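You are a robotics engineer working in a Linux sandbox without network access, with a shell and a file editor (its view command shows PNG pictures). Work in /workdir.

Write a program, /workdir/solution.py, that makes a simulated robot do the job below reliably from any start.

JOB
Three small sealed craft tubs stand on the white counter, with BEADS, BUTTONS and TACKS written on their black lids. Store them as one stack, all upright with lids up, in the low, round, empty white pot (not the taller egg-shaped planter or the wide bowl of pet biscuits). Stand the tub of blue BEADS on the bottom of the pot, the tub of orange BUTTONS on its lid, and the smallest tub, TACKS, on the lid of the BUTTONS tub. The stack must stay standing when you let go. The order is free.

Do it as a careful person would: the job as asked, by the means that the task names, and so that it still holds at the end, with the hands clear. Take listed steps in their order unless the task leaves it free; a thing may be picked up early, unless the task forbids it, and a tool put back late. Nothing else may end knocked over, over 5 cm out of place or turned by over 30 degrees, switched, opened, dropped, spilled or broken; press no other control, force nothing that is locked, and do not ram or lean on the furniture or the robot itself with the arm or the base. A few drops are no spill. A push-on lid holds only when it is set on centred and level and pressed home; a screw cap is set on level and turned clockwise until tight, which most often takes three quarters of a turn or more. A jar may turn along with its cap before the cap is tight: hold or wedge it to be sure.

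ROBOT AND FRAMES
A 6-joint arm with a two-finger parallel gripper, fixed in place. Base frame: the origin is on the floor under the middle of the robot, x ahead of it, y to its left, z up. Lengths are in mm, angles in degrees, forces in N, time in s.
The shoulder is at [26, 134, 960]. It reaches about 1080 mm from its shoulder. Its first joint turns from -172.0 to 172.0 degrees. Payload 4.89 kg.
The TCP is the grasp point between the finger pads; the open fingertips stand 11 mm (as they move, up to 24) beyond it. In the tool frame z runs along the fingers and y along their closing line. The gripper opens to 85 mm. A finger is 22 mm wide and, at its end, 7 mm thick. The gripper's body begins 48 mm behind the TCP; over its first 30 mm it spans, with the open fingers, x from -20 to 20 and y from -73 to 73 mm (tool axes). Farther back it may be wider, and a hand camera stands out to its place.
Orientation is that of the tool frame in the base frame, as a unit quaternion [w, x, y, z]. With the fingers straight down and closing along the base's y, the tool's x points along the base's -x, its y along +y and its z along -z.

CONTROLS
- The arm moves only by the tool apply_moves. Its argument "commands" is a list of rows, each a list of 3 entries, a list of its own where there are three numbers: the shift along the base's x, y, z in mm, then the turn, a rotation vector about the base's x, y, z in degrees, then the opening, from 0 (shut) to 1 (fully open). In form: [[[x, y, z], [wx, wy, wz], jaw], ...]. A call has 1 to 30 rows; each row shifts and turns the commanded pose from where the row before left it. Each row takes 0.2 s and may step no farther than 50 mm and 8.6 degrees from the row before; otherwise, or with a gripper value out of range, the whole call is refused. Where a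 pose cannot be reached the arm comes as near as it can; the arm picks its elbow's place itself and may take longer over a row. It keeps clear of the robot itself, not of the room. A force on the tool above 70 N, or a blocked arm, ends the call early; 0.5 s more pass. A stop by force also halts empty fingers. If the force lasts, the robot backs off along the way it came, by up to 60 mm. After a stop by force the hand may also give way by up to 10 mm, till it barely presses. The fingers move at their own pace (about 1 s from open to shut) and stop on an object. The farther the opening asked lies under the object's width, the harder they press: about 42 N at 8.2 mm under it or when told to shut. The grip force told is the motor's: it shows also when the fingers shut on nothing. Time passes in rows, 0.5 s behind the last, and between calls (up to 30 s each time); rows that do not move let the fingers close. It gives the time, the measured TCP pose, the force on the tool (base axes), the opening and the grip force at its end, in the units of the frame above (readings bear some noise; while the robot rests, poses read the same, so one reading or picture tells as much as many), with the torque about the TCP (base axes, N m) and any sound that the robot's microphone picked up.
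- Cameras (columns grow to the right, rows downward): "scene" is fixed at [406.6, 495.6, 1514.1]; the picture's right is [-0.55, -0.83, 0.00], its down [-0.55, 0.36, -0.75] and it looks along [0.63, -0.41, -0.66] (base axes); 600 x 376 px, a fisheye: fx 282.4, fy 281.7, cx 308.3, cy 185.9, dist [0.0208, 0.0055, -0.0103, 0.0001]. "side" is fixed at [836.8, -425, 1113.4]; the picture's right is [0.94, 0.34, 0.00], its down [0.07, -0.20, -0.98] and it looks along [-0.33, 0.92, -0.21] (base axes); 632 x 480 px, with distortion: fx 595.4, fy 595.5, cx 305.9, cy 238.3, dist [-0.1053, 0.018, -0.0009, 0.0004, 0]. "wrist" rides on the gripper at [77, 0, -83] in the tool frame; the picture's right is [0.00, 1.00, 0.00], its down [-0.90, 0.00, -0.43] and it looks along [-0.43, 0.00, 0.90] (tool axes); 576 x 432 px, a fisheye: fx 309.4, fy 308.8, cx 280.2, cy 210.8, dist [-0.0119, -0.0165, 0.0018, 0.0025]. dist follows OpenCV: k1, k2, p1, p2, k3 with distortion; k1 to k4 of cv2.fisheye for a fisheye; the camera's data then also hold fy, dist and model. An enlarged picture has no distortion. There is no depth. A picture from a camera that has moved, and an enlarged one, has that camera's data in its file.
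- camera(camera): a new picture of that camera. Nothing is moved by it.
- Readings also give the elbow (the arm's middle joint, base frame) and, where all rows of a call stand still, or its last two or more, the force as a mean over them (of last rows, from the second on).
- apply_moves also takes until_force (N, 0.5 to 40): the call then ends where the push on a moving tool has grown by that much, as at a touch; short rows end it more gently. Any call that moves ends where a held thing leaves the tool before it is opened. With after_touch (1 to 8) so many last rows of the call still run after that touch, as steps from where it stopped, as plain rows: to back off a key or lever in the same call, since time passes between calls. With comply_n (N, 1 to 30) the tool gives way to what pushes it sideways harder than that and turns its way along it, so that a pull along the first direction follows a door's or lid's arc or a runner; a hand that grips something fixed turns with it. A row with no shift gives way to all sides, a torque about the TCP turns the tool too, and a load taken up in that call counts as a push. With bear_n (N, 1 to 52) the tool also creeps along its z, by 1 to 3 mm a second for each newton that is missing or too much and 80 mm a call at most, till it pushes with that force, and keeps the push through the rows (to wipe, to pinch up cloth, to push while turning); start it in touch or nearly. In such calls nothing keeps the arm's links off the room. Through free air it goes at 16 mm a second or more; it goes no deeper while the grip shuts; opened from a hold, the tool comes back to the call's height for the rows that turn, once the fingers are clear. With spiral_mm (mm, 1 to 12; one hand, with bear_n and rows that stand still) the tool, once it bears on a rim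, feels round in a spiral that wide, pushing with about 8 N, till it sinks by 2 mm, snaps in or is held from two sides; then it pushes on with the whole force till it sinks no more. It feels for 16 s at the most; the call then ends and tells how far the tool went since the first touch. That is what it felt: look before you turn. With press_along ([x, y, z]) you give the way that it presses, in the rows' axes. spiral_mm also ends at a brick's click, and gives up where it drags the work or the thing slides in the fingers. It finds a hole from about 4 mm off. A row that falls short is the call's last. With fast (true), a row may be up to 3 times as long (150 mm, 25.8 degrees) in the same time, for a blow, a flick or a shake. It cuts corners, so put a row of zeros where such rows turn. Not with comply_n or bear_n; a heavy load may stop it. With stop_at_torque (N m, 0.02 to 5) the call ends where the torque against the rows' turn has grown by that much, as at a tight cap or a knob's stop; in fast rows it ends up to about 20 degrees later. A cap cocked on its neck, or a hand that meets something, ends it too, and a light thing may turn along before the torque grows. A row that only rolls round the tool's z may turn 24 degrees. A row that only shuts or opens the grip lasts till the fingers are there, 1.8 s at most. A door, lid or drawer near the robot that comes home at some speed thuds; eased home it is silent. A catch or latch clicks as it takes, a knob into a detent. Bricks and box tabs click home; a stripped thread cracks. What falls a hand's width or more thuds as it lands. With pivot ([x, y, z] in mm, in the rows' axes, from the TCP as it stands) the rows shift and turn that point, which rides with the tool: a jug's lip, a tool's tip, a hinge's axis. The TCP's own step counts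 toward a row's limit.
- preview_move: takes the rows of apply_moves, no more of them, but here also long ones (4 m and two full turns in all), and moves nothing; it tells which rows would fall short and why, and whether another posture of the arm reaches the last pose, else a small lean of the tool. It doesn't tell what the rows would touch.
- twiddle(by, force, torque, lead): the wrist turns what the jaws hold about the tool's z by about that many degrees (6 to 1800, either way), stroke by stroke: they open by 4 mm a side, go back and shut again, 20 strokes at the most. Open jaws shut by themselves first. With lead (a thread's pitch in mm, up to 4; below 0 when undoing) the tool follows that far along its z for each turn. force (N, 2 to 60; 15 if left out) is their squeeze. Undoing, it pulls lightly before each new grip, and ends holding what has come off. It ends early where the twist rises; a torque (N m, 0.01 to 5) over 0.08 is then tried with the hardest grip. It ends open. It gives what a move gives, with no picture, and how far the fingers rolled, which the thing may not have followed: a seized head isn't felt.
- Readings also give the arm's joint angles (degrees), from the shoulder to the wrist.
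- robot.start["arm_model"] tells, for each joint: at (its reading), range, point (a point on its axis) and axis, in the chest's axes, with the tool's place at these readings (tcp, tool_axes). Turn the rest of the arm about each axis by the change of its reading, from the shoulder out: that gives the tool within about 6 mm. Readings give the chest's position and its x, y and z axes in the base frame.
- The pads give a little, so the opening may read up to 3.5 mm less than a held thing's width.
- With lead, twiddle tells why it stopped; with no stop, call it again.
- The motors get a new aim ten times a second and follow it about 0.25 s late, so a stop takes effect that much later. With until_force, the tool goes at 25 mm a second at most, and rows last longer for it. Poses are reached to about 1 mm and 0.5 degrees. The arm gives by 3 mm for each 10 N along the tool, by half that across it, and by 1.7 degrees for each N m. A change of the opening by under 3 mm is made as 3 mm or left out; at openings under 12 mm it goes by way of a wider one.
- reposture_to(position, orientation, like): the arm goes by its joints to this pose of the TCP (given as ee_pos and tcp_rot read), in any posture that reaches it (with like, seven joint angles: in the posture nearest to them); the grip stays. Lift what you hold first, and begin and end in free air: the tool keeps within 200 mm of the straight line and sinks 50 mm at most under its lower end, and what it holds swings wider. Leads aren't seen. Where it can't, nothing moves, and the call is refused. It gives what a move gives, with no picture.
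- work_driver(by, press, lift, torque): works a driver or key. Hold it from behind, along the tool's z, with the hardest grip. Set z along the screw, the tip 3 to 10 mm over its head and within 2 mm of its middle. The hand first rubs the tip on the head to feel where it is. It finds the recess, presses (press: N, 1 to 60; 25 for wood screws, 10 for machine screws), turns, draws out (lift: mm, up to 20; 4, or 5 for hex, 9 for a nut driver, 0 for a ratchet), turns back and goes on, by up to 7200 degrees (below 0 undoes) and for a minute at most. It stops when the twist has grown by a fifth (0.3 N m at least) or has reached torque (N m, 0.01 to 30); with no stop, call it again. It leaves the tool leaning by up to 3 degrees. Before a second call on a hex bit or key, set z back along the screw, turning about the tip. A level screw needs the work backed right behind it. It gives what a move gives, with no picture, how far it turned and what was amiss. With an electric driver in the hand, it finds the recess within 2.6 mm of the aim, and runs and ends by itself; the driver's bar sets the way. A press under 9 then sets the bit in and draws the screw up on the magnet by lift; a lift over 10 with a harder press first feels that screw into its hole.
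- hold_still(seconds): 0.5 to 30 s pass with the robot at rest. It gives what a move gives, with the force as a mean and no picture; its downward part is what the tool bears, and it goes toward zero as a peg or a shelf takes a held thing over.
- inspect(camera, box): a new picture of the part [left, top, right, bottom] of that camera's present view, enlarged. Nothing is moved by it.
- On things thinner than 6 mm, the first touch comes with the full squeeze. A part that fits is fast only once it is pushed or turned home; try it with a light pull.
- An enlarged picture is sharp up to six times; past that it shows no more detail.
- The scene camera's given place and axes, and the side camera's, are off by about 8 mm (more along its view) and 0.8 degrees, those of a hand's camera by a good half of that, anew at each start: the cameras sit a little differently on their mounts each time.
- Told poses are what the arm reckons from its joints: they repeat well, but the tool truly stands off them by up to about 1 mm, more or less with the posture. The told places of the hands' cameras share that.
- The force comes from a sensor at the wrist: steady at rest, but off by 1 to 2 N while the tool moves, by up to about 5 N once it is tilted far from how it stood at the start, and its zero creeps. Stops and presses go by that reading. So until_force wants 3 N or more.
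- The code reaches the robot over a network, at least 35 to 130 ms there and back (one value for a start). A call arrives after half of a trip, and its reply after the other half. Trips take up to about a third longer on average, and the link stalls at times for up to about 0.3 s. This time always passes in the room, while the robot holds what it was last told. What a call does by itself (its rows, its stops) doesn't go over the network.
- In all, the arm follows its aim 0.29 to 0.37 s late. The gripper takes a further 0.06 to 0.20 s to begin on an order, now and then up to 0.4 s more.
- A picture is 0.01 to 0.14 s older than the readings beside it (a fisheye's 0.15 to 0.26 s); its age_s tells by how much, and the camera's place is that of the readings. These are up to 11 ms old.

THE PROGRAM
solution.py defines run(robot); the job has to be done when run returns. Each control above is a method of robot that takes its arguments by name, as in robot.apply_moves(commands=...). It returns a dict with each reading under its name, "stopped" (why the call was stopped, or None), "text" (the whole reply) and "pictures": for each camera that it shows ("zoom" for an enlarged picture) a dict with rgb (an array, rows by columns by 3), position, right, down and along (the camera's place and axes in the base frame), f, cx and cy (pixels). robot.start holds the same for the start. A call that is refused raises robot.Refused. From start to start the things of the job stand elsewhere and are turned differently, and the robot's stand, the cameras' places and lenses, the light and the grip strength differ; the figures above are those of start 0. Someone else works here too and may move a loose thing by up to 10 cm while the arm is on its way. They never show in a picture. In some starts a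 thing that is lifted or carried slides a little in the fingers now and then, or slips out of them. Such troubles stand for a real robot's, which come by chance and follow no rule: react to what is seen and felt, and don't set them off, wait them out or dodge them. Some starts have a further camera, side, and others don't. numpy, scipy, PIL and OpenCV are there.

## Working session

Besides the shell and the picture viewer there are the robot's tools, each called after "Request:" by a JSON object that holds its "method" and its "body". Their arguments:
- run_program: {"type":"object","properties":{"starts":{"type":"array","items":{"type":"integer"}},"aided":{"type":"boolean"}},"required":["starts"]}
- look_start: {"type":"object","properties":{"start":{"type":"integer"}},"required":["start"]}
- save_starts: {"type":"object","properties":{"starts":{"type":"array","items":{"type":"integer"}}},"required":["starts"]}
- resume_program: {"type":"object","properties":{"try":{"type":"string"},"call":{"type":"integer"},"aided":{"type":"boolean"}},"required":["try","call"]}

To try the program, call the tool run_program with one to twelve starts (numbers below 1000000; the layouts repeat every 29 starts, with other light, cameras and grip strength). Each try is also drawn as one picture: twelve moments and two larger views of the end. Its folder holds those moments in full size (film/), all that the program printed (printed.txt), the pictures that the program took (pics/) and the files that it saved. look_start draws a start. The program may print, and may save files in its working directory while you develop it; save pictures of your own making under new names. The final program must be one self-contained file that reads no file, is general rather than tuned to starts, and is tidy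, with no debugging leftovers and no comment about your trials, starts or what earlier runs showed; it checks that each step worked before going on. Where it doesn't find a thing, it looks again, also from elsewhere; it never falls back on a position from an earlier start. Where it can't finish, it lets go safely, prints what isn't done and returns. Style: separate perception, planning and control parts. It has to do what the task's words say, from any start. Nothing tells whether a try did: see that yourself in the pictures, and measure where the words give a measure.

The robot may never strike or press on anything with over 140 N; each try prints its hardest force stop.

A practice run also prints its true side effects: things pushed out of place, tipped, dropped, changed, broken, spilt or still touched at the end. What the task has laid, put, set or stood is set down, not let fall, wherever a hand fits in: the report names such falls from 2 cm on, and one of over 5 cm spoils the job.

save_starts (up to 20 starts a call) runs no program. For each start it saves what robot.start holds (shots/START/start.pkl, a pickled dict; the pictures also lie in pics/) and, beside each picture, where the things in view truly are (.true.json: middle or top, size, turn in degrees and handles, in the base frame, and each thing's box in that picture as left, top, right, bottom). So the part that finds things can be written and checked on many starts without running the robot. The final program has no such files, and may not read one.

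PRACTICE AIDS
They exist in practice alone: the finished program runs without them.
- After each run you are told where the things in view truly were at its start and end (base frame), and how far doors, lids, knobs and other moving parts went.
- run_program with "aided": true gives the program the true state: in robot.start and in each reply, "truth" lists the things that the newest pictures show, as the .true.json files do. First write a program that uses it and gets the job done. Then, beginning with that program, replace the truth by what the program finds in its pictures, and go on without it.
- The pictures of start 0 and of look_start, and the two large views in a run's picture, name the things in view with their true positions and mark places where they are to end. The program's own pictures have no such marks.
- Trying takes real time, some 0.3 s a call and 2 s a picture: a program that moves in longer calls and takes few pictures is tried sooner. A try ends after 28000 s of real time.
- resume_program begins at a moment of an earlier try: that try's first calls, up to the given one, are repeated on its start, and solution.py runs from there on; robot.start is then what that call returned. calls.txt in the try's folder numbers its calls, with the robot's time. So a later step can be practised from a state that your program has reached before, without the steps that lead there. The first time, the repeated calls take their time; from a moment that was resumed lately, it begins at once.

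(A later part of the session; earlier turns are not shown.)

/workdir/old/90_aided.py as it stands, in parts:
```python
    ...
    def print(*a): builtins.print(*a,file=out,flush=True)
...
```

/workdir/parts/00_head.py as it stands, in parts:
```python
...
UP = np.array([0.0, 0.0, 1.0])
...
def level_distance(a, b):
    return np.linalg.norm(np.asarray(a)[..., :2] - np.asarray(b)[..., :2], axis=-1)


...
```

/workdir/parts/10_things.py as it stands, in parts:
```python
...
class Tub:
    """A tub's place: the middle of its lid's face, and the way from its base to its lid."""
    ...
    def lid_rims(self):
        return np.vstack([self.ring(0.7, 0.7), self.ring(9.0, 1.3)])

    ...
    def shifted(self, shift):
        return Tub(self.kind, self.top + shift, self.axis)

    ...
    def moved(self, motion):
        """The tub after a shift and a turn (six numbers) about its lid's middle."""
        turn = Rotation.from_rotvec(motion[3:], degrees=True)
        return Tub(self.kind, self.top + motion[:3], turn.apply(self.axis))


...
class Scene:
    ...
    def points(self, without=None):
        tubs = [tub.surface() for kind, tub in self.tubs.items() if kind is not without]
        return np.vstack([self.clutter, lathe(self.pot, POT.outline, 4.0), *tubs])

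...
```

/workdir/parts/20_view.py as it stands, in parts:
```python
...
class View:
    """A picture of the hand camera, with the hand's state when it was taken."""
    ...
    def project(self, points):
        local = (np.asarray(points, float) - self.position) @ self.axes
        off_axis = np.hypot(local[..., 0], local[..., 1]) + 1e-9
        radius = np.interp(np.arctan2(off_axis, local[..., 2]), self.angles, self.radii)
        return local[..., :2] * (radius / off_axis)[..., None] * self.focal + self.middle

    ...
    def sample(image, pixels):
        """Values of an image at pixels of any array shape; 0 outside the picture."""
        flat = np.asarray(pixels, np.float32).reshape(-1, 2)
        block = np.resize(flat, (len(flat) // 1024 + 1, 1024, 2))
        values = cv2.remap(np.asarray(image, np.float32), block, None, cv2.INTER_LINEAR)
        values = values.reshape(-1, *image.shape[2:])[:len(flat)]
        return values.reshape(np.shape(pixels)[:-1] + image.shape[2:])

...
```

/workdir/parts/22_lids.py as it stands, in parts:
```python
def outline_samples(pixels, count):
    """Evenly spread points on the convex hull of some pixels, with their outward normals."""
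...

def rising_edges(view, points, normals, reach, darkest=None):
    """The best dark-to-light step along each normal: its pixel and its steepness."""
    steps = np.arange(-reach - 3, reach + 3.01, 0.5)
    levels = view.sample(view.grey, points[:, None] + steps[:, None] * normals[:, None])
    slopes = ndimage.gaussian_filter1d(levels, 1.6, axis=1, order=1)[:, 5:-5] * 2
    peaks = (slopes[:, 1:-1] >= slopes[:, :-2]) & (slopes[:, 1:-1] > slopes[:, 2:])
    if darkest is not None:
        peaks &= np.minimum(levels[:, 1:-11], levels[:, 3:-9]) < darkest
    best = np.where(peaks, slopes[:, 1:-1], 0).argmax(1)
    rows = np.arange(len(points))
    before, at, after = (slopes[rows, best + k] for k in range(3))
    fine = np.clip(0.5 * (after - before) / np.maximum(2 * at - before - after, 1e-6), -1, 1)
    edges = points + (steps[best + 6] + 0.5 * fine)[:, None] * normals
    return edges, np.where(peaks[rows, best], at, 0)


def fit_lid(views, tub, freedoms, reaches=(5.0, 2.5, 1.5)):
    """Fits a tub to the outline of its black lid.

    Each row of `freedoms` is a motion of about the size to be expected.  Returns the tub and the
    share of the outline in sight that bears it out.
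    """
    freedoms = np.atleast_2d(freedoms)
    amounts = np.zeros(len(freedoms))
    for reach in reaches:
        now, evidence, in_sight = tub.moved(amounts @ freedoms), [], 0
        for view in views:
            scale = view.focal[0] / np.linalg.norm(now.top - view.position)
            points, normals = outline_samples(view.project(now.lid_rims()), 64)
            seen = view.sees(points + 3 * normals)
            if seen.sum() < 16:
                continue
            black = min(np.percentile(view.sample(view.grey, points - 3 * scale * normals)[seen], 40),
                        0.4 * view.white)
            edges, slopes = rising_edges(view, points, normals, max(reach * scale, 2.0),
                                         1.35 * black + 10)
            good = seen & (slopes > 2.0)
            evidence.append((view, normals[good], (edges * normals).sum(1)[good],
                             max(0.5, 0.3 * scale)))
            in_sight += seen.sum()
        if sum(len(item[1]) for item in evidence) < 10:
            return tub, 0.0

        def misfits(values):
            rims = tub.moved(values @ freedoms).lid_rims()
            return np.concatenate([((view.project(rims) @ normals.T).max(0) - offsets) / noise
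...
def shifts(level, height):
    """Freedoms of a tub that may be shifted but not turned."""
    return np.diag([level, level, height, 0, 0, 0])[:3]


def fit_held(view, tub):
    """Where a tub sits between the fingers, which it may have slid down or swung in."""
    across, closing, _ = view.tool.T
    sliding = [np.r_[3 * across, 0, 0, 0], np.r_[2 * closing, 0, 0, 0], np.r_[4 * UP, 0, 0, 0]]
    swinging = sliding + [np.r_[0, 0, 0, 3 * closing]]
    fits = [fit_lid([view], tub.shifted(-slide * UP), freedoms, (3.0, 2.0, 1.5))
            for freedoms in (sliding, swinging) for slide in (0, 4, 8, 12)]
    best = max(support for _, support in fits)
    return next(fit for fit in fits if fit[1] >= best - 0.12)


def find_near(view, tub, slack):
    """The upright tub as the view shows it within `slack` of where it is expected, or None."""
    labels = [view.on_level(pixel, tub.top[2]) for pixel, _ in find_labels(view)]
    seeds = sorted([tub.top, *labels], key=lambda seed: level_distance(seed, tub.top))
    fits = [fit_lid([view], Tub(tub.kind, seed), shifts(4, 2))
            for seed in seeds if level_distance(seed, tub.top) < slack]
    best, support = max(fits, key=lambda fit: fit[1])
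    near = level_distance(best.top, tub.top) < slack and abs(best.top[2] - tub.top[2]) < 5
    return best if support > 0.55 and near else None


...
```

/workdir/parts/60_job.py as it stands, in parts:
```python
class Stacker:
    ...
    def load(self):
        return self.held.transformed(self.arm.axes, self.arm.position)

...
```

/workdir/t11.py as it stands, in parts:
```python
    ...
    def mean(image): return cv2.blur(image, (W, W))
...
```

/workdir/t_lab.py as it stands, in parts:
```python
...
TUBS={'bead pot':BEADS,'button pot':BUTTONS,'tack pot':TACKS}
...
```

Request:
{"method": "run_program", "body": {"starts": [39,40,47,50,33,36,42,55,30,35,38,41], "aided": true}}

```text
start 39: the program ran to its end; ended at 462 s after 311 calls; force stops 0; side effects: none; picture: runs/009_start39/film.png
truly, at the start (base frame, mm): bead pot middle [949.0, 444.0, 800.0], turned -126.0 degrees; button pot middle [686.0, 363.0, 795.0], turned -92.0 degrees; tack pot middle [1032.0, 98.0, 790.0], turned -100.0 degrees
truly, at the end (base frame, mm): bead pot middle [550.0, 436.0, 805.0], turned -102.0 degrees; button pot middle [549.0, 435.0, 860.0], turned 6.0 degrees; tack pot middle [913.0, 196.0, 790.0], turned -78.0 degrees; paper towel roll middle [1124.0, 262.0, 918.0], turned -45.0 degrees; paper towel stand middle [1124.0, 262.0, 950.0], turned -5.0 degrees; bag of glass beads middle [919.0, 50.0, 820.0], turned -25.0 degrees; key fob middle [792.0, 121.0, 776.0], turned -65.0 degrees
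truly, parts that move: cookie box lid turns from 0 (shut) to 110 (open) degrees: -0 at the start, -0 to -0 on the way, -0 at the end; remote up button slides from 0 (shut) to 3 (open) mm: -0 at the start, -0 to -0 on the way, -0 at the end; remote down button slides from 0 (shut) to 3 (open) mm: -0 at the start, -0 to -0 on the way, -0 at the end; litter bin lid turns from 0 (shut) to 80 (open) degrees: -0 at the start, -0 to -0 on the way, -0 at the end; cookie box lid turns from 0 (shut) to 110 (open) degrees: -0 at the start, -0 to -0 on the way, -0 at the end; cookie box lid turns from 0 (shut) to 110 (open) degrees: -0 at the start, -0 to -0 on the way, -0 at the end
Trying again: BEADS slipped out of the fingers.
Trying again: TACKS does not come to stand.
Trying again: TACKS does not come to stand.
Trying again: TACKS does not come to stand.
Trying again: TACKS does not come to stand.
Trying again: TACKS does not come to stand.
Trying again: TACKS does not come to stand.
Trying again: TACKS does not come to stand.
Trying again: TACKS does not come to stand.
Trying again: TACKS does not come to stand.
Trying again: TACKS does not come to stand.
Not done, or not confirmed: stacking TACKS in the pot (too many attempts failed).

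start 40: the program ran to its end; ended at 316 s after 219 calls; force stops 0; side effects: none; picture: runs/009_start40/film.png
truly, at the start (base frame, mm): bead pot middle [861.0, 416.0, 800.0], turned 168.0 degrees; button pot middle [725.0, 190.0, 795.0], turned 154.0 degrees; tack pot middle [1032.0, 83.0, 790.0], turned -123.0 degrees; pet biscuit middle [356.0, 625.0, 780.0], turned -135.0 degrees; speckled bowl middle [382.0, 651.0, 809.0], turned -45.0 degrees; pet biscuit middle [407.0, 625.0, 780.0], turned -45.0 degrees; pet biscuit middle [382.0, 651.0, 780.0], turned -45.0 degrees; pet biscuit middle [357.0, 676.0, 780.0], turned 135.0 degrees; pet biscuit middle [407.0, 676.0, 780.0], turned 45.0 degrees
truly, at the end (base frame, mm): bead pot middle [619.0, 356.0, 805.0], turned -175.0 degrees; button pot middle [619.0, 355.0, 860.0], turned 173.0 degrees; tack pot middle [618.0, 355.0, 905.0], turned -85.0 degrees; glazed pot middle [619.0, 357.0, 816.0], turned 137.0 degrees; round planter middle [725.0, 513.0, 845.0], turned -45.0 degrees; key fob middle [792.0, 120.0, 776.0], turned -65.0 degrees; yellow basket middle [559.0, 233.0, 657.0], turned -57.0 degrees
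truly, parts that move: cookie box lid turns from 0 (shut) to 110 (open) degrees: -0 at the start, -0 to -0 on the way, -0 at the end; litter bin lid turns from 0 (shut) to 80 (open) degrees: -0 at the start, -0 to -0 on the way, -0 at the end; litter bin clasp turns from 0 (shut) to 80 (open) degrees: -0 at the start, -0 to -0 on the way, -0 at the end
Trying again: BEADS slipped out of the fingers.
Trying again: BUTTONS is not where it was.
BEADS, BUTTONS and TACKS stand as one stack in the pot.

start 47: the program ran to its end; ended at 847 s after 501 calls; force stops 0; side effects: none; picture: runs/009_start47/film.png
truly, at the start (base frame, mm): bead pot middle [811.0, -295.0, 800.0], turned -74.0 degrees; button pot middle [588.0, 74.0, 795.0], turned 135.0 degrees; tack pot middle [786.0, -133.0, 790.0], turned -113.0 degrees; bag of glass beads middle [368.0, -177.0, 820.0], turned -115.0 degrees; paper towel roll middle [580.0, -382.0, 918.0], turned -135.0 degrees; key fob middle [438.0, -49.0, 776.0], turned -155.0 degrees; paper towel stand middle [580.0, -382.0, 950.0], turned -95.0 degrees; torch middle [322.0, -357.0, 792.0], turned -73.0 degrees
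truly, at the end (base frame, mm): bead pot middle [736.0, -326.0, 800.0], turned -73.0 degrees; button pot middle [588.0, 74.0, 795.0], turned 135.0 degrees; tack pot middle [786.0, -133.0, 790.0], turned -113.0 degrees; paper towel roll middle [580.0, -382.0, 918.0], turned -135.0 degrees; paper towel stand middle [580.0, -382.0, 950.0], turned -95.0 degrees; sponge middle [849.0, -396.0, 786.0]
truly, parts that move: cookie box lid turns from 0 (shut) to 110 (open) degrees: -0 at the start, -0 to -0 on the way, -0 at the end; remote down button slides from 0 (shut) to 3 (open) mm: -0 at the start, -0 to -0 on the way, -0 at the end; remote up button slides from 0 (shut) to 3 (open) mm: -0 at the start, -0 to -0 on the way, -0 at the end
Trying again: BEADS is not where it was.
Trying again: BEADS is not where it was.
Trying again: BEADS is not where it was.
Trying again: BEADS is not where it was.
Trying again: BEADS is not where it was.
Trying again: BEADS is not where it was.
Trying again: BEADS is not where it was.
Trying again: BEADS is not where it was.
Trying again: BEADS is not where it was.
Trying again: BEADS is not where it was.
Trying again: BEADS is not where it was.
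Trying again: BEADS is not where it was.
Trying again: BEADS is not where it was.
Trying again: BEADS is not where it was.
Not done, or not confirmed: stacking BEADS, BUTTONS, TACKS in the pot (too many attempts failed).

start 50: the program ran to its end; ended at 311 s after 219 calls; force stops 0; side effects: none; picture: runs/009_start50/film.png
truly, at the start (base frame, mm): bead pot middle [926.0, 366.0, 800.0], turned 102.0 degrees; glazed pot top [513.0, 470.0, 775.0], turned -45.0 degrees; button pot middle [799.0, 222.0, 795.0], turned -26.0 degrees; tack pot middle [985.0, 144.0, 790.0], turned 6.0 degrees; glazed pot middle [513.0, 470.0, 816.0], turned -45.0 degrees; speckled bowl middle [346.0, 686.0, 809.0], turned -45.0 degrees; pet biscuit middle [321.0, 661.0, 780.0], turned -135.0 degrees; pet biscuit middle [372.0, 661.0, 780.0], turned -45.0 degrees; pet biscuit middle [346.0, 686.0, 780.0], turned -45.0 degrees
truly, at the end (base frame, mm): bead pot middle [512.0, 469.0, 805.0], turned 124.0 degrees; button pot middle [512.0, 468.0, 860.0], turned 53.0 degrees; tack pot middle [512.0, 467.0, 905.0], turned 81.0 degrees; glazed pot middle [513.0, 470.0, 816.0], turned -45.0 degrees; round planter middle [689.0, 548.0, 845.0], turned -45.0 degrees; pet biscuit middle [372.0, 661.0, 780.0], turned -45.0 degrees; speckled bowl middle [346.0, 686.0, 809.0], turned -45.0 degrees; pet biscuit middle [321.0, 661.0, 780.0], turned -135.0 degrees; pet biscuit middle [346.0, 686.0, 780.0], turned -45.0 degrees; pet biscuit middle [372.0, 711.0, 780.0], turned 45.0 degrees; cookie middle [582.0, 805.0, 839.0], turned -45.0 degrees; cookie middle [642.0, 795.0, 839.0], turned 55.0 degrees; pet biscuit middle [321.0, 711.0, 780.0], turned 135.0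 degrees; cookie box lid middle [647.0, 822.0, 877.0], turned to -0.0 degrees (shut 0.0, open 110.0); cookie middle [703.0, 786.0, 839.0], turned 155.0 degrees
truly, parts that move: cookie box lid turns from 0 (shut) to 110 (open) degrees: -0 at the start, -0 to -0 on the way, -0 at the end; litter bin lid turns from 0 (shut) to 80 (open) degrees: -0 at the start, -0 to -0 on the way, -0 at the end; cookie box lid turns from 0 (shut) to 110 (open) degrees: -0 at the start, -0 to -0 on the way, -0 at the end; cookie box lid turns from 0 (shut) to 110 (open) degrees: -0 at the start, -0 to -0 on the way, -0 at the end
Trying again: BUTTONS is not where it was.
Trying again: TACKS slipped out of the fingers.
BEADS, BUTTONS and TACKS stand as one stack in the pot.

start 33: the program ran to its end; ended at 373 s after 246 calls; force stops 0; side effects: none; picture: runs/009_start33/film.png
truly, at the start (base frame, mm): bead pot middle [654.0, 395.0, 800.0], turned 23.0 degrees; glazed pot top [513.0, 470.0, 775.0], turned -45.0 degrees; button pot middle [692.0, 220.0, 795.0], turned -50.0 degrees; tack pot middle [943.0, 445.0, 790.0], turned 110.0 degrees; glazed pot middle [513.0, 470.0, 816.0], turned -45.0 degrees; key fob middle [757.0, 156.0, 776.0], turned -65.0 degrees
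truly, at the end (base frame, mm): bead pot middle [514.0, 470.0, 805.0], turned -34.0 degrees; button pot middle [514.0, 470.0, 860.0], turned 26.0 degrees; tack pot middle [513.0, 469.0, 905.0], turned 125.0 degrees; glazed pot middle [513.0, 470.0, 816.0], turned -45.0 degrees; round planter middle [689.0, 548.0, 845.0], turned -45.0 degrees; pet biscuit middle [372.0, 661.0, 780.0], turned -45.0 degrees; speckled bowl middle [346.0, 686.0, 809.0], turned -45.0 degrees; pet biscuit middle [321.0, 661.0, 780.0], turned -135.0 degrees; pet biscuit middle [346.0, 686.0, 780.0], turned -45.0 degrees; pet biscuit middle [372.0, 711.0, 780.0], turned 45.0 degrees; cookie middle [582.0, 805.0, 839.0], turned -45.0 degrees; cookie middle [642.0, 795.0, 839.0], turned 55.0 degrees; cookie box lid middle [647.0, 822.0, 877.0], turned to -0.0 degrees (shut 0.0, open 110.0); pet biscuit middle [321.0, 711.0, 780.0], turned 135.0 degrees; cookie middle [703.0, 786.0, 839.0], turned 155.0 degrees; cookie box middle [647.0, 824.0, 849.0], turned -9.0 degrees
truly, parts that move: litter bin lid turns from 0 (shut) to 80 (open) degrees: -0 at the start, -0 to -0 on the way, -0 at the end; cookie box lid turns from 0 (shut) to 110 (open) degrees: -0 at the start, -0 to -0 on the way, -0 at the end; cookie box lid turns from 0 (shut) to 110 (open) degrees: -0 at the start, -0 to -0 on the way, -0 at the end; cookie box lid turns from 0 (shut) to 110 (open) degrees: -0 at the start, -0 to -0 on the way, -0 at the end; cookie box lid turns from 0 (shut) to 110 (open) degrees: -0 at the start, -0 to -0 on the way, -0 at the end; litter bin clasp turns from 0 (shut) to 80 (open) degrees: -0 at the start, -0 to -0 on the way, -0 at the end; remote down button slides from 0 (shut) to 3 (open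) mm: -0 at the start, -0 to -0 on the way, -0 at the end
Trying again: TACKS does not come to stand.
Trying again: TACKS does not come to stand.
Trying again: TACKS does not come to stand.
Trying again: TACKS does not come to stand.
Trying again: TACKS does not come to stand.
Trying again: TACKS is not where it was set down.
BEADS, BUTTONS and TACKS stand as one stack in the pot.

start 36: the program ran to its end; ended at 192 s after 145 calls; force stops 0; side effects: none; picture: runs/009_start36/film.png
truly, at the start (base frame, mm): bead pot middle [733.0, 449.0, 800.0], turned 12.0 degrees; glazed pot top [448.0, 441.0, 775.0], turned 46.0 degrees; button pot middle [658.0, 256.0, 795.0], turned 71.0 degrees; tack pot middle [860.0, 382.0, 790.0], turned -16.0 degrees
truly, at the end (base frame, mm): bead pot middle [449.0, 441.0, 805.0], turned -43.0 degrees; button pot middle [449.0, 440.0, 860.0], turned 86.0 degrees; tack pot middle [449.0, 438.0, 905.0], turned 8.0 degrees; glazed pot middle [448.0, 441.0, 816.0], turned 46.0 degrees; round planter middle [619.0, 548.0, 845.0], turned -45.0 degrees; pet biscuit middle [301.0, 661.0, 780.0], turned -45.0 degrees; speckled bowl middle [275.0, 686.0, 809.0], turned -45.0 degrees; pet biscuit middle [250.0, 661.0, 780.0], turned -135.0 degrees; pet biscuit middle [275.0, 686.0, 780.0], turned -45.0 degrees; pet biscuit middle [301.0, 711.0, 780.0], turned 45.0 degrees; cookie middle [511.0, 805.0, 839.0], turned -45.0 degrees; cookie middle [571.0, 795.0, 839.0], turned 55.0 degrees
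truly, parts that move: cookie box lid turns from 0 (shut) to 110 (open) degrees: -0 at the start, -0 to -0 on the way, -0 at the end; litter bin lid turns from 0 (shut) to 80 (open) degrees: -0 at the start, -0 to -0 on the way, -0 at the end
BEADS, BUTTONS and TACKS stand as one stack in the pot.

start 42: the program ran to its end; ended at 244 s after 177 calls; force stops 0; side effects: none; picture: runs/009_start42/film.png
truly, at the start (base frame, mm): bead pot middle [737.0, 359.0, 800.0], turned -18.0 degrees; glazed pot top [513.0, 470.0, 775.0], turned -45.0 degrees; button pot middle [684.0, 284.0, 795.0], turned -21.0 degrees; tack pot middle [830.0, 460.0, 790.0], turned -134.0 degrees; pet biscuit middle [321.0, 661.0, 780.0], turned -135.0 degrees; speckled bowl middle [346.0, 686.0, 809.0], turned -45.0 degrees; pet biscuit middle [372.0, 661.0, 780.0], turned -45.0 degrees; glazed pot middle [513.0, 470.0, 816.0], turned -45.0 degrees; pet biscuit middle [346.0, 686.0, 780.0], turned -45.0 degrees
truly, at the end (base frame, mm): bead pot middle [513.0, 470.0, 805.0], turned 11.0 degrees; button pot middle [513.0, 470.0, 860.0], turned 4.0 degrees; tack pot middle [513.0, 470.0, 905.0], turned -102.0 degrees; glazed pot middle [513.0, 470.0, 816.0], turned -45.0 degrees; round planter middle [689.0, 548.0, 845.0], turned -45.0 degrees; pet biscuit middle [372.0, 661.0, 780.0], turned -45.0 degrees; speckled bowl middle [346.0, 686.0, 809.0], turned -45.0 degrees; pet biscuit middle [321.0, 661.0, 780.0], turned -135.0 degrees; pet biscuit middle [346.0, 686.0, 780.0], turned -45.0 degrees; pet biscuit middle [372.0, 711.0, 780.0], turned 45.0 degrees; cookie middle [582.0, 805.0, 839.0], turned -45.0 degrees; cookie middle [642.0, 795.0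, 839.0], turned 55.0 degrees; pet biscuit middle [321.0, 711.0, 780.0], turned 135.0 degrees; cookie box lid middle [647.0, 822.0, 877.0], turned to -0.0 degrees (shut 0.0, open 110.0); cookie middle [703.0, 786.0, 839.0], turned 155.0 degrees
truly, parts that move: cookie box lid turns from 0 (shut) to 110 (open) degrees: -0 at the start, -0 to -0 on the way, -0 at the end; litter bin lid turns from 0 (shut) to 80 (open) degrees: -0 at the start, -0 to -0 on the way, -0 at the end
Trying again: BUTTONS is not where it was.
BEADS, BUTTONS and TACKS stand as one stack in the pot.

start 55: the program ran to its end; ended at 204 s after 145 calls; force stops 0; side effects: none; picture: runs/009_start55/film.png
truly, at the start (base frame, mm): bead pot middle [847.0, 521.0, 800.0], turned 52.0 degrees; button pot middle [704.0, 307.0, 795.0], turned 104.0 degrees; tack pot middle [831.0, 297.0, 790.0], turned 71.0 degrees; key fob middle [721.0, 120.0, 776.0], turned -65.0 degrees; bag of glass beads middle [848.0, 50.0, 820.0], turned -25.0 degrees
truly, at the end (base frame, mm): bead pot middle [478.0, 435.0, 805.0], turned 60.0 degrees; button pot middle [477.0, 434.0, 860.0], turned 121.0 degrees; tack pot middle [478.0, 434.0, 905.0], turned 92.0 degrees; glazed pot middle [477.0, 435.0, 816.0], turned -45.0 degrees; round planter middle [654.0, 513.0, 845.0], turned -45.0 degrees; pet biscuit middle [336.0, 625.0, 780.0], turned -45.0 degrees; speckled bowl middle [311.0, 651.0, 809.0], turned -45.0 degrees; pet biscuit middle [285.0, 625.0, 780.0], turned -135.0 degrees; pet biscuit middle [311.0, 651.0, 780.0], turned -45.0 degrees; pet biscuit middle [336.0, 676.0, 780.0], turned 45.0 degrees; cookie middle [547.0, 770.0, 839.0], turned -45.0 degrees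; cookie middle [607.0, 760.0, 839.0], turned 55.0 degrees; cookie box lid middle [611.0, 787.0, 877.0], turned to -0.0 degrees (shut 0.0, open 110.0); pet biscuit middle [286.0, 676.0, 780.0], turned 135.0 degrees; cookie middle [667.0, 751.0, 839.0], turned 155.0 degrees; cookie box middle [611.0, 789.0, 849.0], turned -9.0 degrees
truly, parts that move: cookie box lid turns from 0 (shut) to 110 (open) degrees: -0 at the start, -0 to -0 on the way, -0 at the end; remote down button slides from 0 (shut) to 3 (open) mm: -0 at the start, -0 to -0 on the way, -0 at the end; remote up button slides from 0 (shut) to 3 (open) mm: -0 at the start, -0 to -0 on the way, -0 at the end; cookie box lid turns from 0 (shut) to 110 (open) degrees: -0 at the start, -0 to -0 on the way, -0 at the end; litter bin lid turns from 0 (shut) to 80 (open) degrees: -0 at the start, -0 to -0 on the way, -0 at the end; cookie box lid turns from 0 (shut) to 110 (open) degrees: -0 at the start, -0 to -0 on the way, -0 at the end
BEADS, BUTTONS and TACKS stand as one stack in the pot.

start 30: the program ran to its end; ended at 199 s after 145 calls; force stops 0; side effects: none; picture: runs/009_start30/film.png
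truly, at the start (base frame, mm): bead pot middle [844.0, 231.0, 800.0], turned -67.0 degrees; glazed pot top [548.0, 435.0, 775.0], turned -45.0 degrees; button pot middle [788.0, 367.0, 795.0], turned -48.0 degrees; tack pot middle [899.0, 442.0, 790.0], turned 172.0 degrees; key fob middle [792.0, 121.0, 776.0], turned -65.0 degrees
truly, at the end (base frame, mm): bead pot middle [548.0, 434.0, 805.0], turned -39.0 degrees; button pot middle [547.0, 433.0, 860.0], turned 17.0 degrees; tack pot middle [547.0, 432.0, 905.0], turned -174.0 degrees; glazed pot middle [548.0, 435.0, 816.0], turned -45.0 degrees; round planter middle [725.0, 513.0, 845.0], turned -45.0 degrees; pet biscuit middle [407.0, 625.0, 780.0], turned -45.0 degrees; speckled bowl middle [382.0, 651.0, 809.0], turned -45.0 degrees; pet biscuit middle [356.0, 625.0, 780.0], turned -135.0 degrees; pet biscuit middle [382.0, 651.0, 780.0], turned -45.0 degrees; pet biscuit middle [407.0, 676.0, 780.0], turned 45.0 degrees; cookie middle [617.0, 770.0, 839.0], turned -45.0 degrees; cookie middle [678.0, 760.0, 839.0], turned 55.0 degrees; cookie box lid middle [682.0, 787.0, 877.0], turned to -0.0 degrees (shut 0.0, open 110.0); pet biscuit middle [356.0, 676.0, 780.0], turned 135.0 degrees; cookie middle [738.0, 751.0, 839.0], turned 155.0 degrees
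truly, parts that move: litter bin lid turns from 0 (shut) to 80 (open) degrees: -0 at the start, -0 to -0 on the way, -0 at the end; cookie box lid turns from 0 (shut) to 110 (open) degrees: -0 at the start, -0 to -0 on the way, -0 at the end
BEADS, BUTTONS and TACKS stand as one stack in the pot.

start 35: the program ran to its end; ended at 212 s after 146 calls; force stops 0; side effects: none; picture: runs/009_start35/film.png
truly, at the start (base frame, mm): bead pot middle [753.0, 422.0, 800.0], turned 7.0 degrees; glazed pot top [494.0, 387.0, 775.0], turned 33.0 degrees; button pot middle [592.0, 235.0, 795.0], turned 142.0 degrees; tack pot middle [868.0, 319.0, 790.0], turned 151.0 degrees; glazed pot middle [494.0, 387.0, 816.0], turned 33.0 degrees; speckled bowl middle [311.0, 651.0, 809.0], turned -45.0 degrees; pet biscuit middle [336.0, 625.0, 780.0], turned -45.0 degrees; pet biscuit middle [286.0, 625.0, 780.0], turned -135.0 degrees; pet biscuit middle [311.0, 651.0, 780.0], turned -45.0 degrees; pet biscuit middle [337.0, 676.0, 780.0], turned 45.0 degrees; pet biscuit middle [286.0, 676.0, 780.0], turned 135.0 degrees; round planter middle [654.0, 513.0, 845.0], turned -45.0 degrees; tall tumbler middle [318.0, 820.0, 875.0], turned -45.0 degrees; cookie middle [547.0, 769.0, 839.0], turned -45.0 degrees; cookie middle [607.0, 760.0, 839.0], turned 55.0 degrees; cookie box lid middle [611.0, 787.0, 877.0], turned to -0.0 degrees (shut 0.0, open 110.0)
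truly, at the end (base frame, mm): bead pot middle [494.0, 386.0, 805.0], turned -63.0 degrees; button pot middle [493.0, 386.0, 860.0], turned 160.0 degrees; tack pot middle [493.0, 385.0, 905.0], turned 171.0 degrees; glazed pot middle [494.0, 387.0, 816.0], turned 33.0 degrees; round planter middle [654.0, 513.0, 845.0], turned -45.0 degrees; pet biscuit middle [336.0, 625.0, 780.0], turned -45.0 degrees; speckled bowl middle [311.0, 651.0, 809.0], turned -45.0 degrees; pet biscuit middle [286.0, 625.0, 780.0], turned -135.0 degrees; pet biscuit middle [311.0, 651.0, 780.0], turned -45.0 degrees; pet biscuit middle [337.0, 676.0, 780.0], turned 45.0 degrees
truly, parts that move: cookie box lid turns from 0 (shut) to 110 (open) degrees: -0 at the start, -0 to -0 on the way, -0 at the end; litter bin lid turns from 0 (shut) to 80 (open) degrees: -0 at the start, -0 to -0 on the way, -0 at the end; litter bin clasp turns from 0 (shut) to 80 (open) degrees: -0 at the start, -0 to -0 on the way, -0 at the end
BEADS, BUTTONS and TACKS stand as one stack in the pot.

start 38: the program ran to its end; ended at 631 s after 415 calls; force stops 0; side effects: none; picture: runs/009_start38/film.png
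truly, at the start (base frame, mm): bead pot middle [933.0, 339.0, 800.0], turned -92.0 degrees; button pot middle [703.0, 198.0, 795.0], turned 14.0 degrees; tack pot middle [769.0, 311.0, 790.0], turned -105.0 degrees; pet biscuit middle [321.0, 590.0, 780.0], turned -135.0 degrees; speckled bowl middle [346.0, 615.0, 809.0], turned -45.0 degrees; pet biscuit middle [372.0, 590.0, 780.0], turned -45.0 degrees; pet biscuit middle [346.0, 615.0, 780.0], turned -45.0 degrees; pet biscuit middle [321.0, 641.0, 780.0], turned 135.0 degrees; pet biscuit middle [372.0, 641.0, 780.0], turned 45.0 degrees
truly, at the end (base frame, mm): bead pot middle [565.0, 329.0, 805.0], turned -75.0 degrees; button pot middle [565.0, 328.0, 860.0], turned 31.0 degrees; tack pot middle [564.0, 327.0, 905.0], turned -98.0 degrees; glazed pot middle [564.0, 329.0, 816.0], turned 128.0 degrees; round planter middle [689.0, 477.0, 845.0], turned -45.0 degrees; key fob middle [757.0, 85.0, 776.0], turned -65.0 degrees; pet biscuit middle [372.0, 590.0, 780.0], turned -45.0 degrees
truly, parts that move: cookie box lid turns from 0 (shut) to 110 (open) degrees: -0 at the start, -0 to -0 on the way, -0 at the end; remote down button slides from 0 (shut) to 3 (open) mm: -0 at the start, -0 to -0 on the way, -0 at the end; litter bin lid turns from 0 (shut) to 80 (open) degrees: -0 at the start, -0 to -0 on the way, -0 at the end; litter bin clasp turns from 0 (shut) to 80 (open) degrees: -0 at the start, -0 to -0 on the way, -0 at the end
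Trying again: BEADS slipped out of the fingers.
Trying again: BEADS does not come to stand.
Trying again: BEADS slipped out of the fingers.
Trying again: BEADS does not come to stand.
Trying again: BEADS does not come to stand.
Trying again: BEADS slipped out of the fingers.
BEADS, BUTTONS and TACKS stand as one stack in the pot.

start 41: the program ran to its end; ended at 196 s after 145 calls; force stops 0; side effects: none; picture: runs/009_start41/film.png
truly, at the start (base frame, mm): bead pot middle [843.0, 313.0, 800.0], turned 178.0 degrees; glazed pot top [563.0, 400.0, 775.0], turned -121.0 degrees; button pot middle [680.0, 267.0, 795.0], turned 134.0 degrees; tack pot middle [800.0, 212.0, 790.0], turned 4.0 degrees; pet biscuit middle [356.0, 625.0, 780.0], turned -135.0 degrees; speckled bowl middle [382.0, 651.0, 809.0], turned -45.0 degrees; pet biscuit middle [382.0, 651.0, 780.0], turned -45.0 degrees; pet biscuit middle [407.0, 625.0, 780.0], turned -45.0 degrees; pet biscuit middle [357.0, 676.0, 780.0], turned 135.0 degrees; pet biscuit middle [407.0, 676.0, 780.0], turned 45.0 degrees; glass bottle middle [-184.0, 509.0, 863.0], turned -45.0 degrees; glazed pot middle [563.0, 400.0, 816.0], turned -121.0 degrees; tall tumbler middle [389.0, 820.0, 875.0], turned -45.0 degrees
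truly, at the end (base frame, mm): bead pot middle [564.0, 399.0, 805.0], turned -166.0 degrees; button pot middle [565.0, 399.0, 860.0], turned 159.0 degrees; tack pot middle [564.0, 398.0, 905.0], turned -3.0 degrees; glazed pot middle [563.0, 400.0, 816.0], turned -121.0 degrees; round planter middle [725.0, 513.0, 845.0], turned -45.0 degrees; pet biscuit middle [407.0, 625.0, 780.0], turned -45.0 degrees; speckled bowl middle [382.0, 651.0, 809.0], turned -45.0 degrees; pet biscuit middle [356.0, 625.0, 780.0], turned -135.0 degrees; pet biscuit middle [382.0, 651.0, 780.0], turned -45.0 degrees; pet biscuit middle [407.0, 676.0, 780.0], turned 45.0 degrees; cookie middle [618.0, 769.0, 839.0], turned -45.0 degrees; cookie middle [678.0, 760.0, 839.0], turned 55.0 degrees
truly, parts that move: cookie box lid turns from 0 (shut) to 110 (open) degrees: -0 at the start, -0 to -0 on the way, -0 at the end; litter bin lid turns from 0 (shut) to 80 (open) degrees: -0 at the start, -0 to -0 on the way, -0 at the end; litter bin clasp turns from 0 (shut) to 80 (open) degrees: -0 at the start, -0 to -0 on the way, -0 at the end
BEADS, BUTTONS and TACKS stand as one stack in the pot.
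```

```bash
cd /workdir
f(){ grep -m1 -B$3 "$2" runs/009_start$1/detail.txt | sed -E 's/ gla\[[^]]*\]//' | cut -c1-175; echo; }; f 39 '!! set_down' 12; f 33 '!! set_down' 10; f 38 '!! set_down' 8; grep -B5 -m2 '!! pick' runs/009_start47/detail.txt | cut -c1-150; ls pics >/dev/null
```

```text
 315.0    plan_placing -> ([533.8 423.1 931.9  41.6  26.2], 23.69)
 315.0 aim (41.64)
 318.0  look59 [534.  423.1 971.9  41.9  26.2] w 45.4 F [1.3, 0.8, -1.0] bea[550. 436. 805.] but[549. 435. 860.] tac[534. 425. 958.]t8
 318.0    fit_held -> (TAC[548.2 434.6 965.6], 0.49)
 318.0    find_vessel -> [549.4 434.7 769.4]
 318.0    find_near -> BUT[549.5 435.  884.6]
 322.4  look60 [535.  423.6 944.7  41.3  26.1] w 45.4 F [1.7, 0.6, -1.0] bea[550. 436. 805.] but[549. 435. 860.] tac[535. 425. 931.]t8
 322.4    fit_held -> (TAC[548.7 434.5 938.7], 0.49)
 322.4    find_vessel -> [549.2 434.4 769.4]
 322.4 set_down ([549.5 435.  884.6])
 329.4  look61 [536.4 423.5 922.7  41.3  26.1] w 45.4 F [2.4, 1.1, -0.9] bea[550. 436. 805.] but[549. 435. 860.] tac[537. 425. 909.]t8
 329.4    fit_held -> (TAC[542.2 426.6 919.7], 0.66)
 329.4 !! set_down Trouble('TACKS does not come to stand') [536.4 423.5 922.7  41.3  26.1] 45.4

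 189.7  look33 [500.3 456.6 970.8  46.   31. ] w 45.5 F [-0.9, 0.7, 0.9] bea[514. 470. 805.] but[514. 470. 860.] tac[503. 459. 957.]t10
 189.7    fit_held -> (TAC[512.6 470.3 965.5], 0.50)
 189.7    find_vessel -> [512.8 471.1 769.2]
 189.7    find_near -> BUT[512.9 470.7 884.8]
 194.2  look34 [500.4 456.5 944.3  46.5  31.1] w 45.5 F [-0.9, 0.5, 1.1] bea[514. 470. 805.] but[514. 470. 860.] tac[503. 459. 931.]t10
 194.2    fit_held -> (TAC[512.5 470.4 938.8], 0.49)
 194.2    find_vessel -> [512.5 471.1 769.2]
 194.2 set_down ([512.9 470.7 884.8])
 201.4  look35 [501.1 457.4 924.   46.4  30.4] w 45.5 F [-1.2, 0.3, 1.3] bea[514. 470. 805.] but[514. 470. 860.] tac[504. 460. 911.]t10
 201.4    fit_held -> (TAC[513.2 471.4 918.4], 0.49)
 201.4 !! set_down Trouble('TACKS does not come to stand') [501.1 457.4 924.   46.4  30.4] 45.5

 151.2    fit_held -> (BEA[564.1 329.  944.5], 0.95)
 151.2    find_vessel -> [563.5 328.8 769.6]
 158.1  look28 [563.3 327.1 854.   32.9   9.2] w 55.2 F [-0.5, -0.2, -0.8] bea[564. 328. 818.] but[703. 198. 795.] tac[769. 311. 790.]
 158.1    fit_held -> (BEA[561.  327.4 851.6], 0.53)
 158.1    find_vessel -> [563.9 330.6 769.6]
 158.1 set_down ([563.5 328.8 774.6])
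 163.4  look29 [566.  328.1 841.5  32.9   8.9] w 55.2 F [0.0, 0.6, -0.1] bea[566. 329. 805.] but[703. 198. 795.] tac[769. 311. 790.]
 163.4    fit_held -> (BEA[563.7 328.3 839.5], 0.50)
 163.4 !! set_down Trouble('BEADS does not come to stand') [566.  328.1 841.5  32.9   8.9] 55.2

  48.3    plan_grasp -> ([ 812.  -293.3  832.6   48.7  -21. ], 25.42)
  68.7  look12 [ 812.1 -294.1  931.8   48.8  -20.9] w 78.4 F [1.2, -1.0, 0.5] bea[ 811. -295.  800.] but[588.  74. 795.] tac[ 786. -133.  790.]
  68.7    find_near -> BEA[ 811.7 -293.4  831.5]
  71.8  look13 [ 811.6 -292.9  869.8   48.6  -20.9] w 78.4 F [0.1, -1.2, 0.8] bea[ 736. -326.  800.] but[588.  74. 795.] tac[ 786. -133.  790.]
  71.8    find_near -> None
  71.8 !! pick Trouble('BEADS is not where it was') [ 811.6 -292.9  869.8   48.6  -20.9] 78.4
--
 121.0    find_near -> BEA[ 737.3 -323.4  830.4]
 124.2  look22 [ 738.2 -322.8  867.9  -45.9   41.9] w 78.4 F [-1.0, 0.0, 1.4] bea[ 736. -326.  800.] but[588.  74. 795.] tac[ 786. -133.  790.]
 124.2    find_near -> BEA[ 738.  -324.6  830. ]
 127.9  look23 [ 737.7 -324.5  833.9  -45.9   41.9] w 78.4 F [-0.5, -0.6, 0.7] bea[ 736. -326.  800.] but[588.  74. 795.] tac[ 786. -133.  790.]
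 127.9    find_near -> None
 127.9 !! pick Trouble('BEADS is not where it was') [ 737.7 -324.5  833.9  -45.9   41.9] 78.4
```

```bash
cd /workdir && cat > ov.py <<'EOF'
# ov.py run:idx:tub ...  -> crops with truth outline
from t_lab import *
ims=[]
for a in sys.argv[1:]:
    d,i,n=a.split(':'); d='runs/'+d; log=pickle.load(open(d+'/log.pkl','rb')); e=log[int(i)]
    v=View(e['pic'],e['p'],e['R'],e['width'],e['mount']); n=[k for k in TUBS if k.startswith(n)][0]; k=TUBS[n]
    T=[t for x in log[:int(i)+1] for t in x['truth'] if t['name']==n][-1]; t=Tub(k,np.array(T['centre'])+[0,0,k.height/2])
    im=v.rgb.copy(); im=255*(im/255)**.6; im[~v.open_sight]*=[1,.8,.8]; im=cv2.resize(im[130:400,160:400].astype(np.uint8),None,fx=1.6,fy=1.6)
    for p in outline_samples(v.project(t.lid_rims()),48)[0]: cv2.circle(im,tuple(((p-[160,130]+.5)*1.6).astype(int).tolist()),1,(0,255,0),-1)
    ims.append(im[:,:,::-1])
while len(ims)%4: ims.append(ims[0]*0)
cv2.imwrite('pics/m.png',np.vstack([np.hstack(ims[i:i+4]) for i in range(0,len(ims),4)]))
EOF
grep -E 'plan_grasp|fit_held|look(4[89]|5[0-8])|pick|park' runs/009_start39/detail.txt | sed -n '14,40p' | sed -E 's/ (gla|bea|but)\[[^]]*\]//g' | cut -c1-130;  grep -E 'plan_grasp|fit_held|look(29|3[0-3])' runs/009_start33/detail.txt | sed -n '11,19p'| sed -E 's/ (gla|bea|but)\[[^]]*\]//g' | cut -c1-130
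python ov.py 009_start39:58:tac 009_start39:60:tac 009_start33:32:tac 009_start33:34:tac 009_start38:27:bea 009_start38:28:bea 009_start47:22:bea 009_start47:23:bea
```

```text
 165.8    plan_grasp -> ([686.4 362.8 812.9 -49.9 -21. ], 25.03)
 187.3    fit_held -> (BUT[688.1 363.4 849.9], 0.97)
 194.2    fit_held -> (BUT[551.2 435.7 936.5], 1.00)
 197.3    fit_held -> (BUT[584.5 465.3 966.4], 1.00)
 200.5    fit_held -> (BUT[551.1 436.6 936.2], 0.97)
 203.7    fit_held -> (BUT[584.  465.6 966. ], 0.97)
 206.9    fit_held -> (BUT[551.5 437.  936.5], 1.00)
 210.1    fit_held -> (BUT[584.2 465.4 966.4], 1.00)
 213.4    fit_held -> (BUT[550.7 436.8 936.4], 0.95)
 216.5    fit_held -> (BUT[584.  465.8 966.8], 1.00)
 216.5 park ()
 216.5    plan_parking -> [728.7 297.3 769.4]
 222.0    fit_held -> (BUT[730.  297.7 888.5], 0.93)
 230.5    fit_held -> (BUT[727.9 297.6 820.6], 0.93)
 240.3 pick (BUTTONS)
 240.3    plan_grasp -> ([727.4 297.4 814.5  24.    0. ], 60.00)
 254.3  look48 [727.1 296.9 814.8  23.9   0.2] w 78.5 F [0.8, 0.5, 0.5] tac[1032.   98.  790.]
 260.3  look49 [727.3 296.9 844.1  23.9   0.2] w 55.1 F [0.0, 0.8, -1.0] tac[1032.   98.  790.]
 260.3    fit_held -> (BUT[727.5 297.9 849.1], 0.97)
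 265.7  look50 [550.6 434.5 931.7  41.3   0.2] w 55.1 F [0.3, 1.0, -1.3] tac[1032.   98.  790.]
 265.7    fit_held -> (BUT[551.1 435.6 936.5], 1.00)
 270.3  look51 [549.7 434.6 895.2  41.8   0.2] w 55.1 F [-0.3, 0.0, -0.4] tac[1032.   98.  790.]
 270.3    fit_held -> (BUT[550.1 435.6 900.2], 1.00)
 276.3  look52 [549.6 434.7 879.9  41.8   0.3] w 55.1 F [0.2, 0.1, 0.4] tac[1032.   98.  790.]
 276.3    fit_held -> (BUT[550.  435.6 884.6], 1.00)
 285.8  look53 [549.4 434.9 969.6  41.8   0.3] w 85.3 F [-0.3, 0.0, -1.2] tac[1032.   98.  790.]
 285.8 pick (TACKS)
 158.3    plan_grasp -> ([942.4 445.9 802.7  26.8  21. ], 22.40)
 169.9  look29 [941.3 445.5 838.7  26.6  21.4] w 65.9 F [-0.9, 0.4, 1.0] tac[943. 445. 790.]
 173.5  look30 [941.4 445.6 803.7  27.   21. ] w 65.9 F [-1.2, 0.3, 1.2] tac[943. 445. 790.]
 179.5  look31 [941.4 445.5 833.9  27.   21. ] w 45.5 F [-1.3, 0.3, 0.0] tac[942. 446. 820.]
 179.5    fit_held -> (TAC[942.1 447.4 839.7], 1.00)
 186.5  look32 [512.2 468.5 959.8  46.   20.6] w 45.5 F [-0.6, 0.4, 1.0] tac[513. 469. 946.]
 186.5    fit_held -> (TAC[523.4 481.4 951.4]ax[0.13, 0.13, 0.98], 0.67)
 189.7  look33 [500.3 456.6 970.8  46.   31. ] w 45.5 F [-0.9, 0.7, 0.9] tac[503. 459. 957.]t10
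 189.7    fit_held -> (TAC[512.6 470.3 965.5], 0.50)
```

View /workdir/pics/m.png

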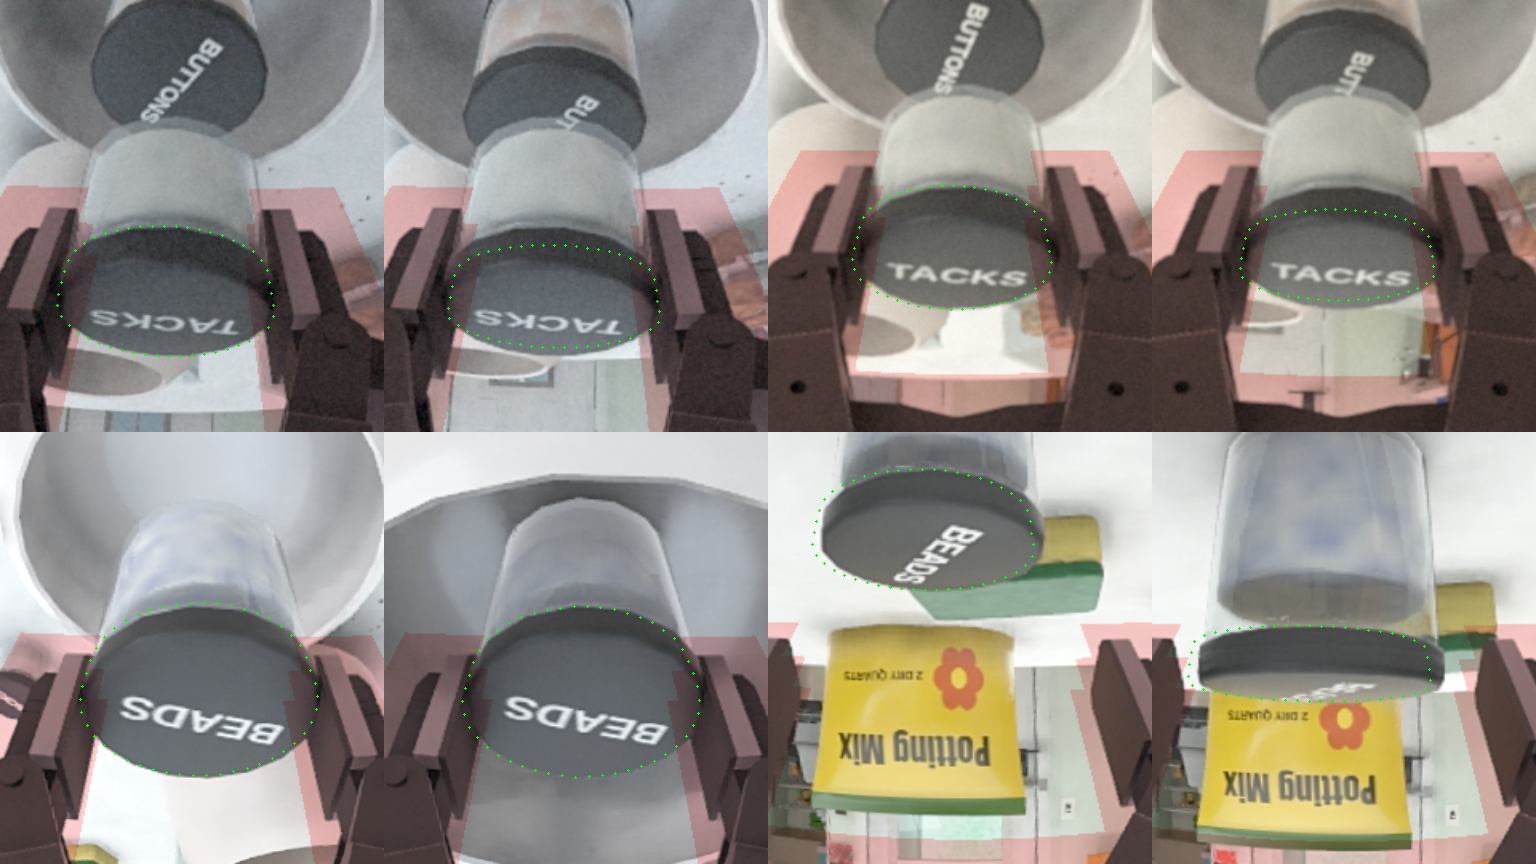

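```bash
cd /workdir && cat > t13.py <<'EOF'
from t_lab import *
import collections
def cases(runs):
    for d in runs:
        log=pickle.load(open(d+'/log.pkl','rb')); 
        for i,e in enumerate(log):
            if e['mount'] is None or e['tag']=='survey': continue
            v=None
            for t in e['truth']:
                if t['name'] in TUBS and t['tilt']<3:
                    k=TUBS[t['name']]; tub=Tub(k,np.array(t['centre'])+[0,0,k.height/2])
                    loc=e['R'].T@(tub.top-e['p'])
                    if level_distance(tub.top,e['p'])<25 and -15<e['p'][2]-tub.top[2]<(25 if e['width']<60 else 130):
                        if e['width']>60 and any(u['name'] in TUBS and level_distance(u['centre'],tub.top)<20 and u['centre'][2]>tub.top[2] for u in e['truth']): continue
                        yield d[5:],i,View(e['pic'],e['p'],e['R'],e['width'],e['mount']),tub
if __name__=='__main__':
  rng=np.random.default_rng(0); R=collections.defaultdict(list); bad=0
  for d,i,v,t in cases(sum([sorted(glob.glob('runs/'+a+'_*')) for a in sys.argv[1:]],[])):
    tilt=np.degrees(np.arctan2(-v.tool[2,0],-v.tool[2,2]))
    if v.opening<60:
        if v.opening<30: continue
        s0=rng.choice([0,0,5,9]); r=fit_held(v,t.shifted(np.r_[rng.normal(0,.7,2),s0])); key='held'
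        f=r[0] if isinstance(r,tuple) else r
    else:
        if v.tcp[2]-t.top[2]<15: continue
        f=find_near(v,t.shifted(rng.normal(0,1.2,3)),9); key='near'; s0=0
    e=None if f is None else f.top-t.top
    if e is not None: R[key].append(e)
    if e is None or np.abs(e).max()>3.5:
        bad+=1
        if bad<25: print(d,i,key,t.kind.name,'tilt %.0f'%tilt,'slide',s0,e)
  for k,x in R.items(): x=np.array(x); print(k,len(x),'mean',x.mean(0),'sd',x.std(0),'max',np.abs(x).max(0))
  print('bad',bad)
EOF
python t13.py 008 009 | tail -4
python - <<'EOF'
s=open('parts/22_lids.py').read()
s=s.replace('''def rising_edges(view, points, normals, reach, darkest=None):''','''def rising_edges(image, points, normals, reach, darkest):''')
s=s.replace("levels = view.sample(view.grey, points[:, None]","levels = View.sample(image, points[:, None]")
s=s.replace('''    if darkest is not None:
        peaks &=''','''    peaks &=''')
s=s.replace('''    for reach in reaches:
        now, evidence, in_sight = tub.moved(amounts @ freedoms), [], 0
        for view in views:
            scale = view.focal[0] / np.linalg.norm(now.top - view.position)
''','''    scales = [view.focal[0] / np.linalg.norm(tub.top - view.position) for view in views]
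    unlettered = [cv2.morphologyEx(view.grey, cv2.MORPH_OPEN, cv2.getStructuringElement(
        cv2.MORPH_ELLIPSE, (2 * int(1.6 * scale) + 1,) * 2)) for view, scale in zip(views, scales)]
    for reach in reaches:
        now, evidence, in_sight = tub.moved(amounts @ freedoms), [], 0
        for view, scale, image in zip(views, scales, unlettered):
''')
s=s.replace('''            black = min(np.percentile(view.sample(view.grey, points - 3 * scale * normals)[seen], 40),
                        0.4 * view.white)
            edges, slopes = rising_edges(view, points, normals, max(reach * scale, 2.0),
                                         1.35 * black + 10)
            good = seen & (slopes > 2.0)
''','''            inside = view.sample(image, points - 3 * scale * normals)
            black = np.maximum(inside, np.percentile(inside[seen], 40)).clip(0, 0.45 * view.white)
            edges, slopes = rising_edges(image, points, normals, max(reach * scale, 2.0),
                                         1.3 * black + 8)
            good = seen & (slopes > 1.2)
''')
old=s[s.index("def fit_held"):s.index("def find_near")]
s=s.replace(old,'''def fit_held(view, tub):
    """Where a tub sits between the fingers, which it may have slid down; None if unclear."""
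    fits = [fit_lid([view], tub.shifted(-slide * UP), shifts(0.4, 3), (2.5, 1.5))
            for slide in (0, 3, 6, 9, 12, 15)]
    best = max(support for _, support in fits)
    return next(fit for fit, support in fits if support > best - 0.1) if best > 0.4 else None


''')
open('parts/22_lids.py','w').write(s)
EOF
python t13.py 008 009
```

```text
009_start38 74 held BEADS tilt -0 slide 5 [-2.4 -0.7  5.8]
near 184 mean [-0.3  0.5  0.2] sd [1.3 1.  0.8] max [3.  2.6 2. ]
held 200 mean [-0.4  0.5 -0.1] sd [1.2 0.9 1. ] max [3.3 2.6 5.8]
bad 4Traceback (most recent call last):
  File "/workdir/t13.py", line 26, in <module>
    f=find_near(v,t.shifted(rng.normal(0,1.2,3)),9); key='near'; s0=0
  File "<string>", line 390, in find_near
  File "<string>", line 354, in fit_lid
  File "<string>", line 325, in rising_edges
ValueError: operands could not be broadcast together with shapes (64,31) (64,) 
```

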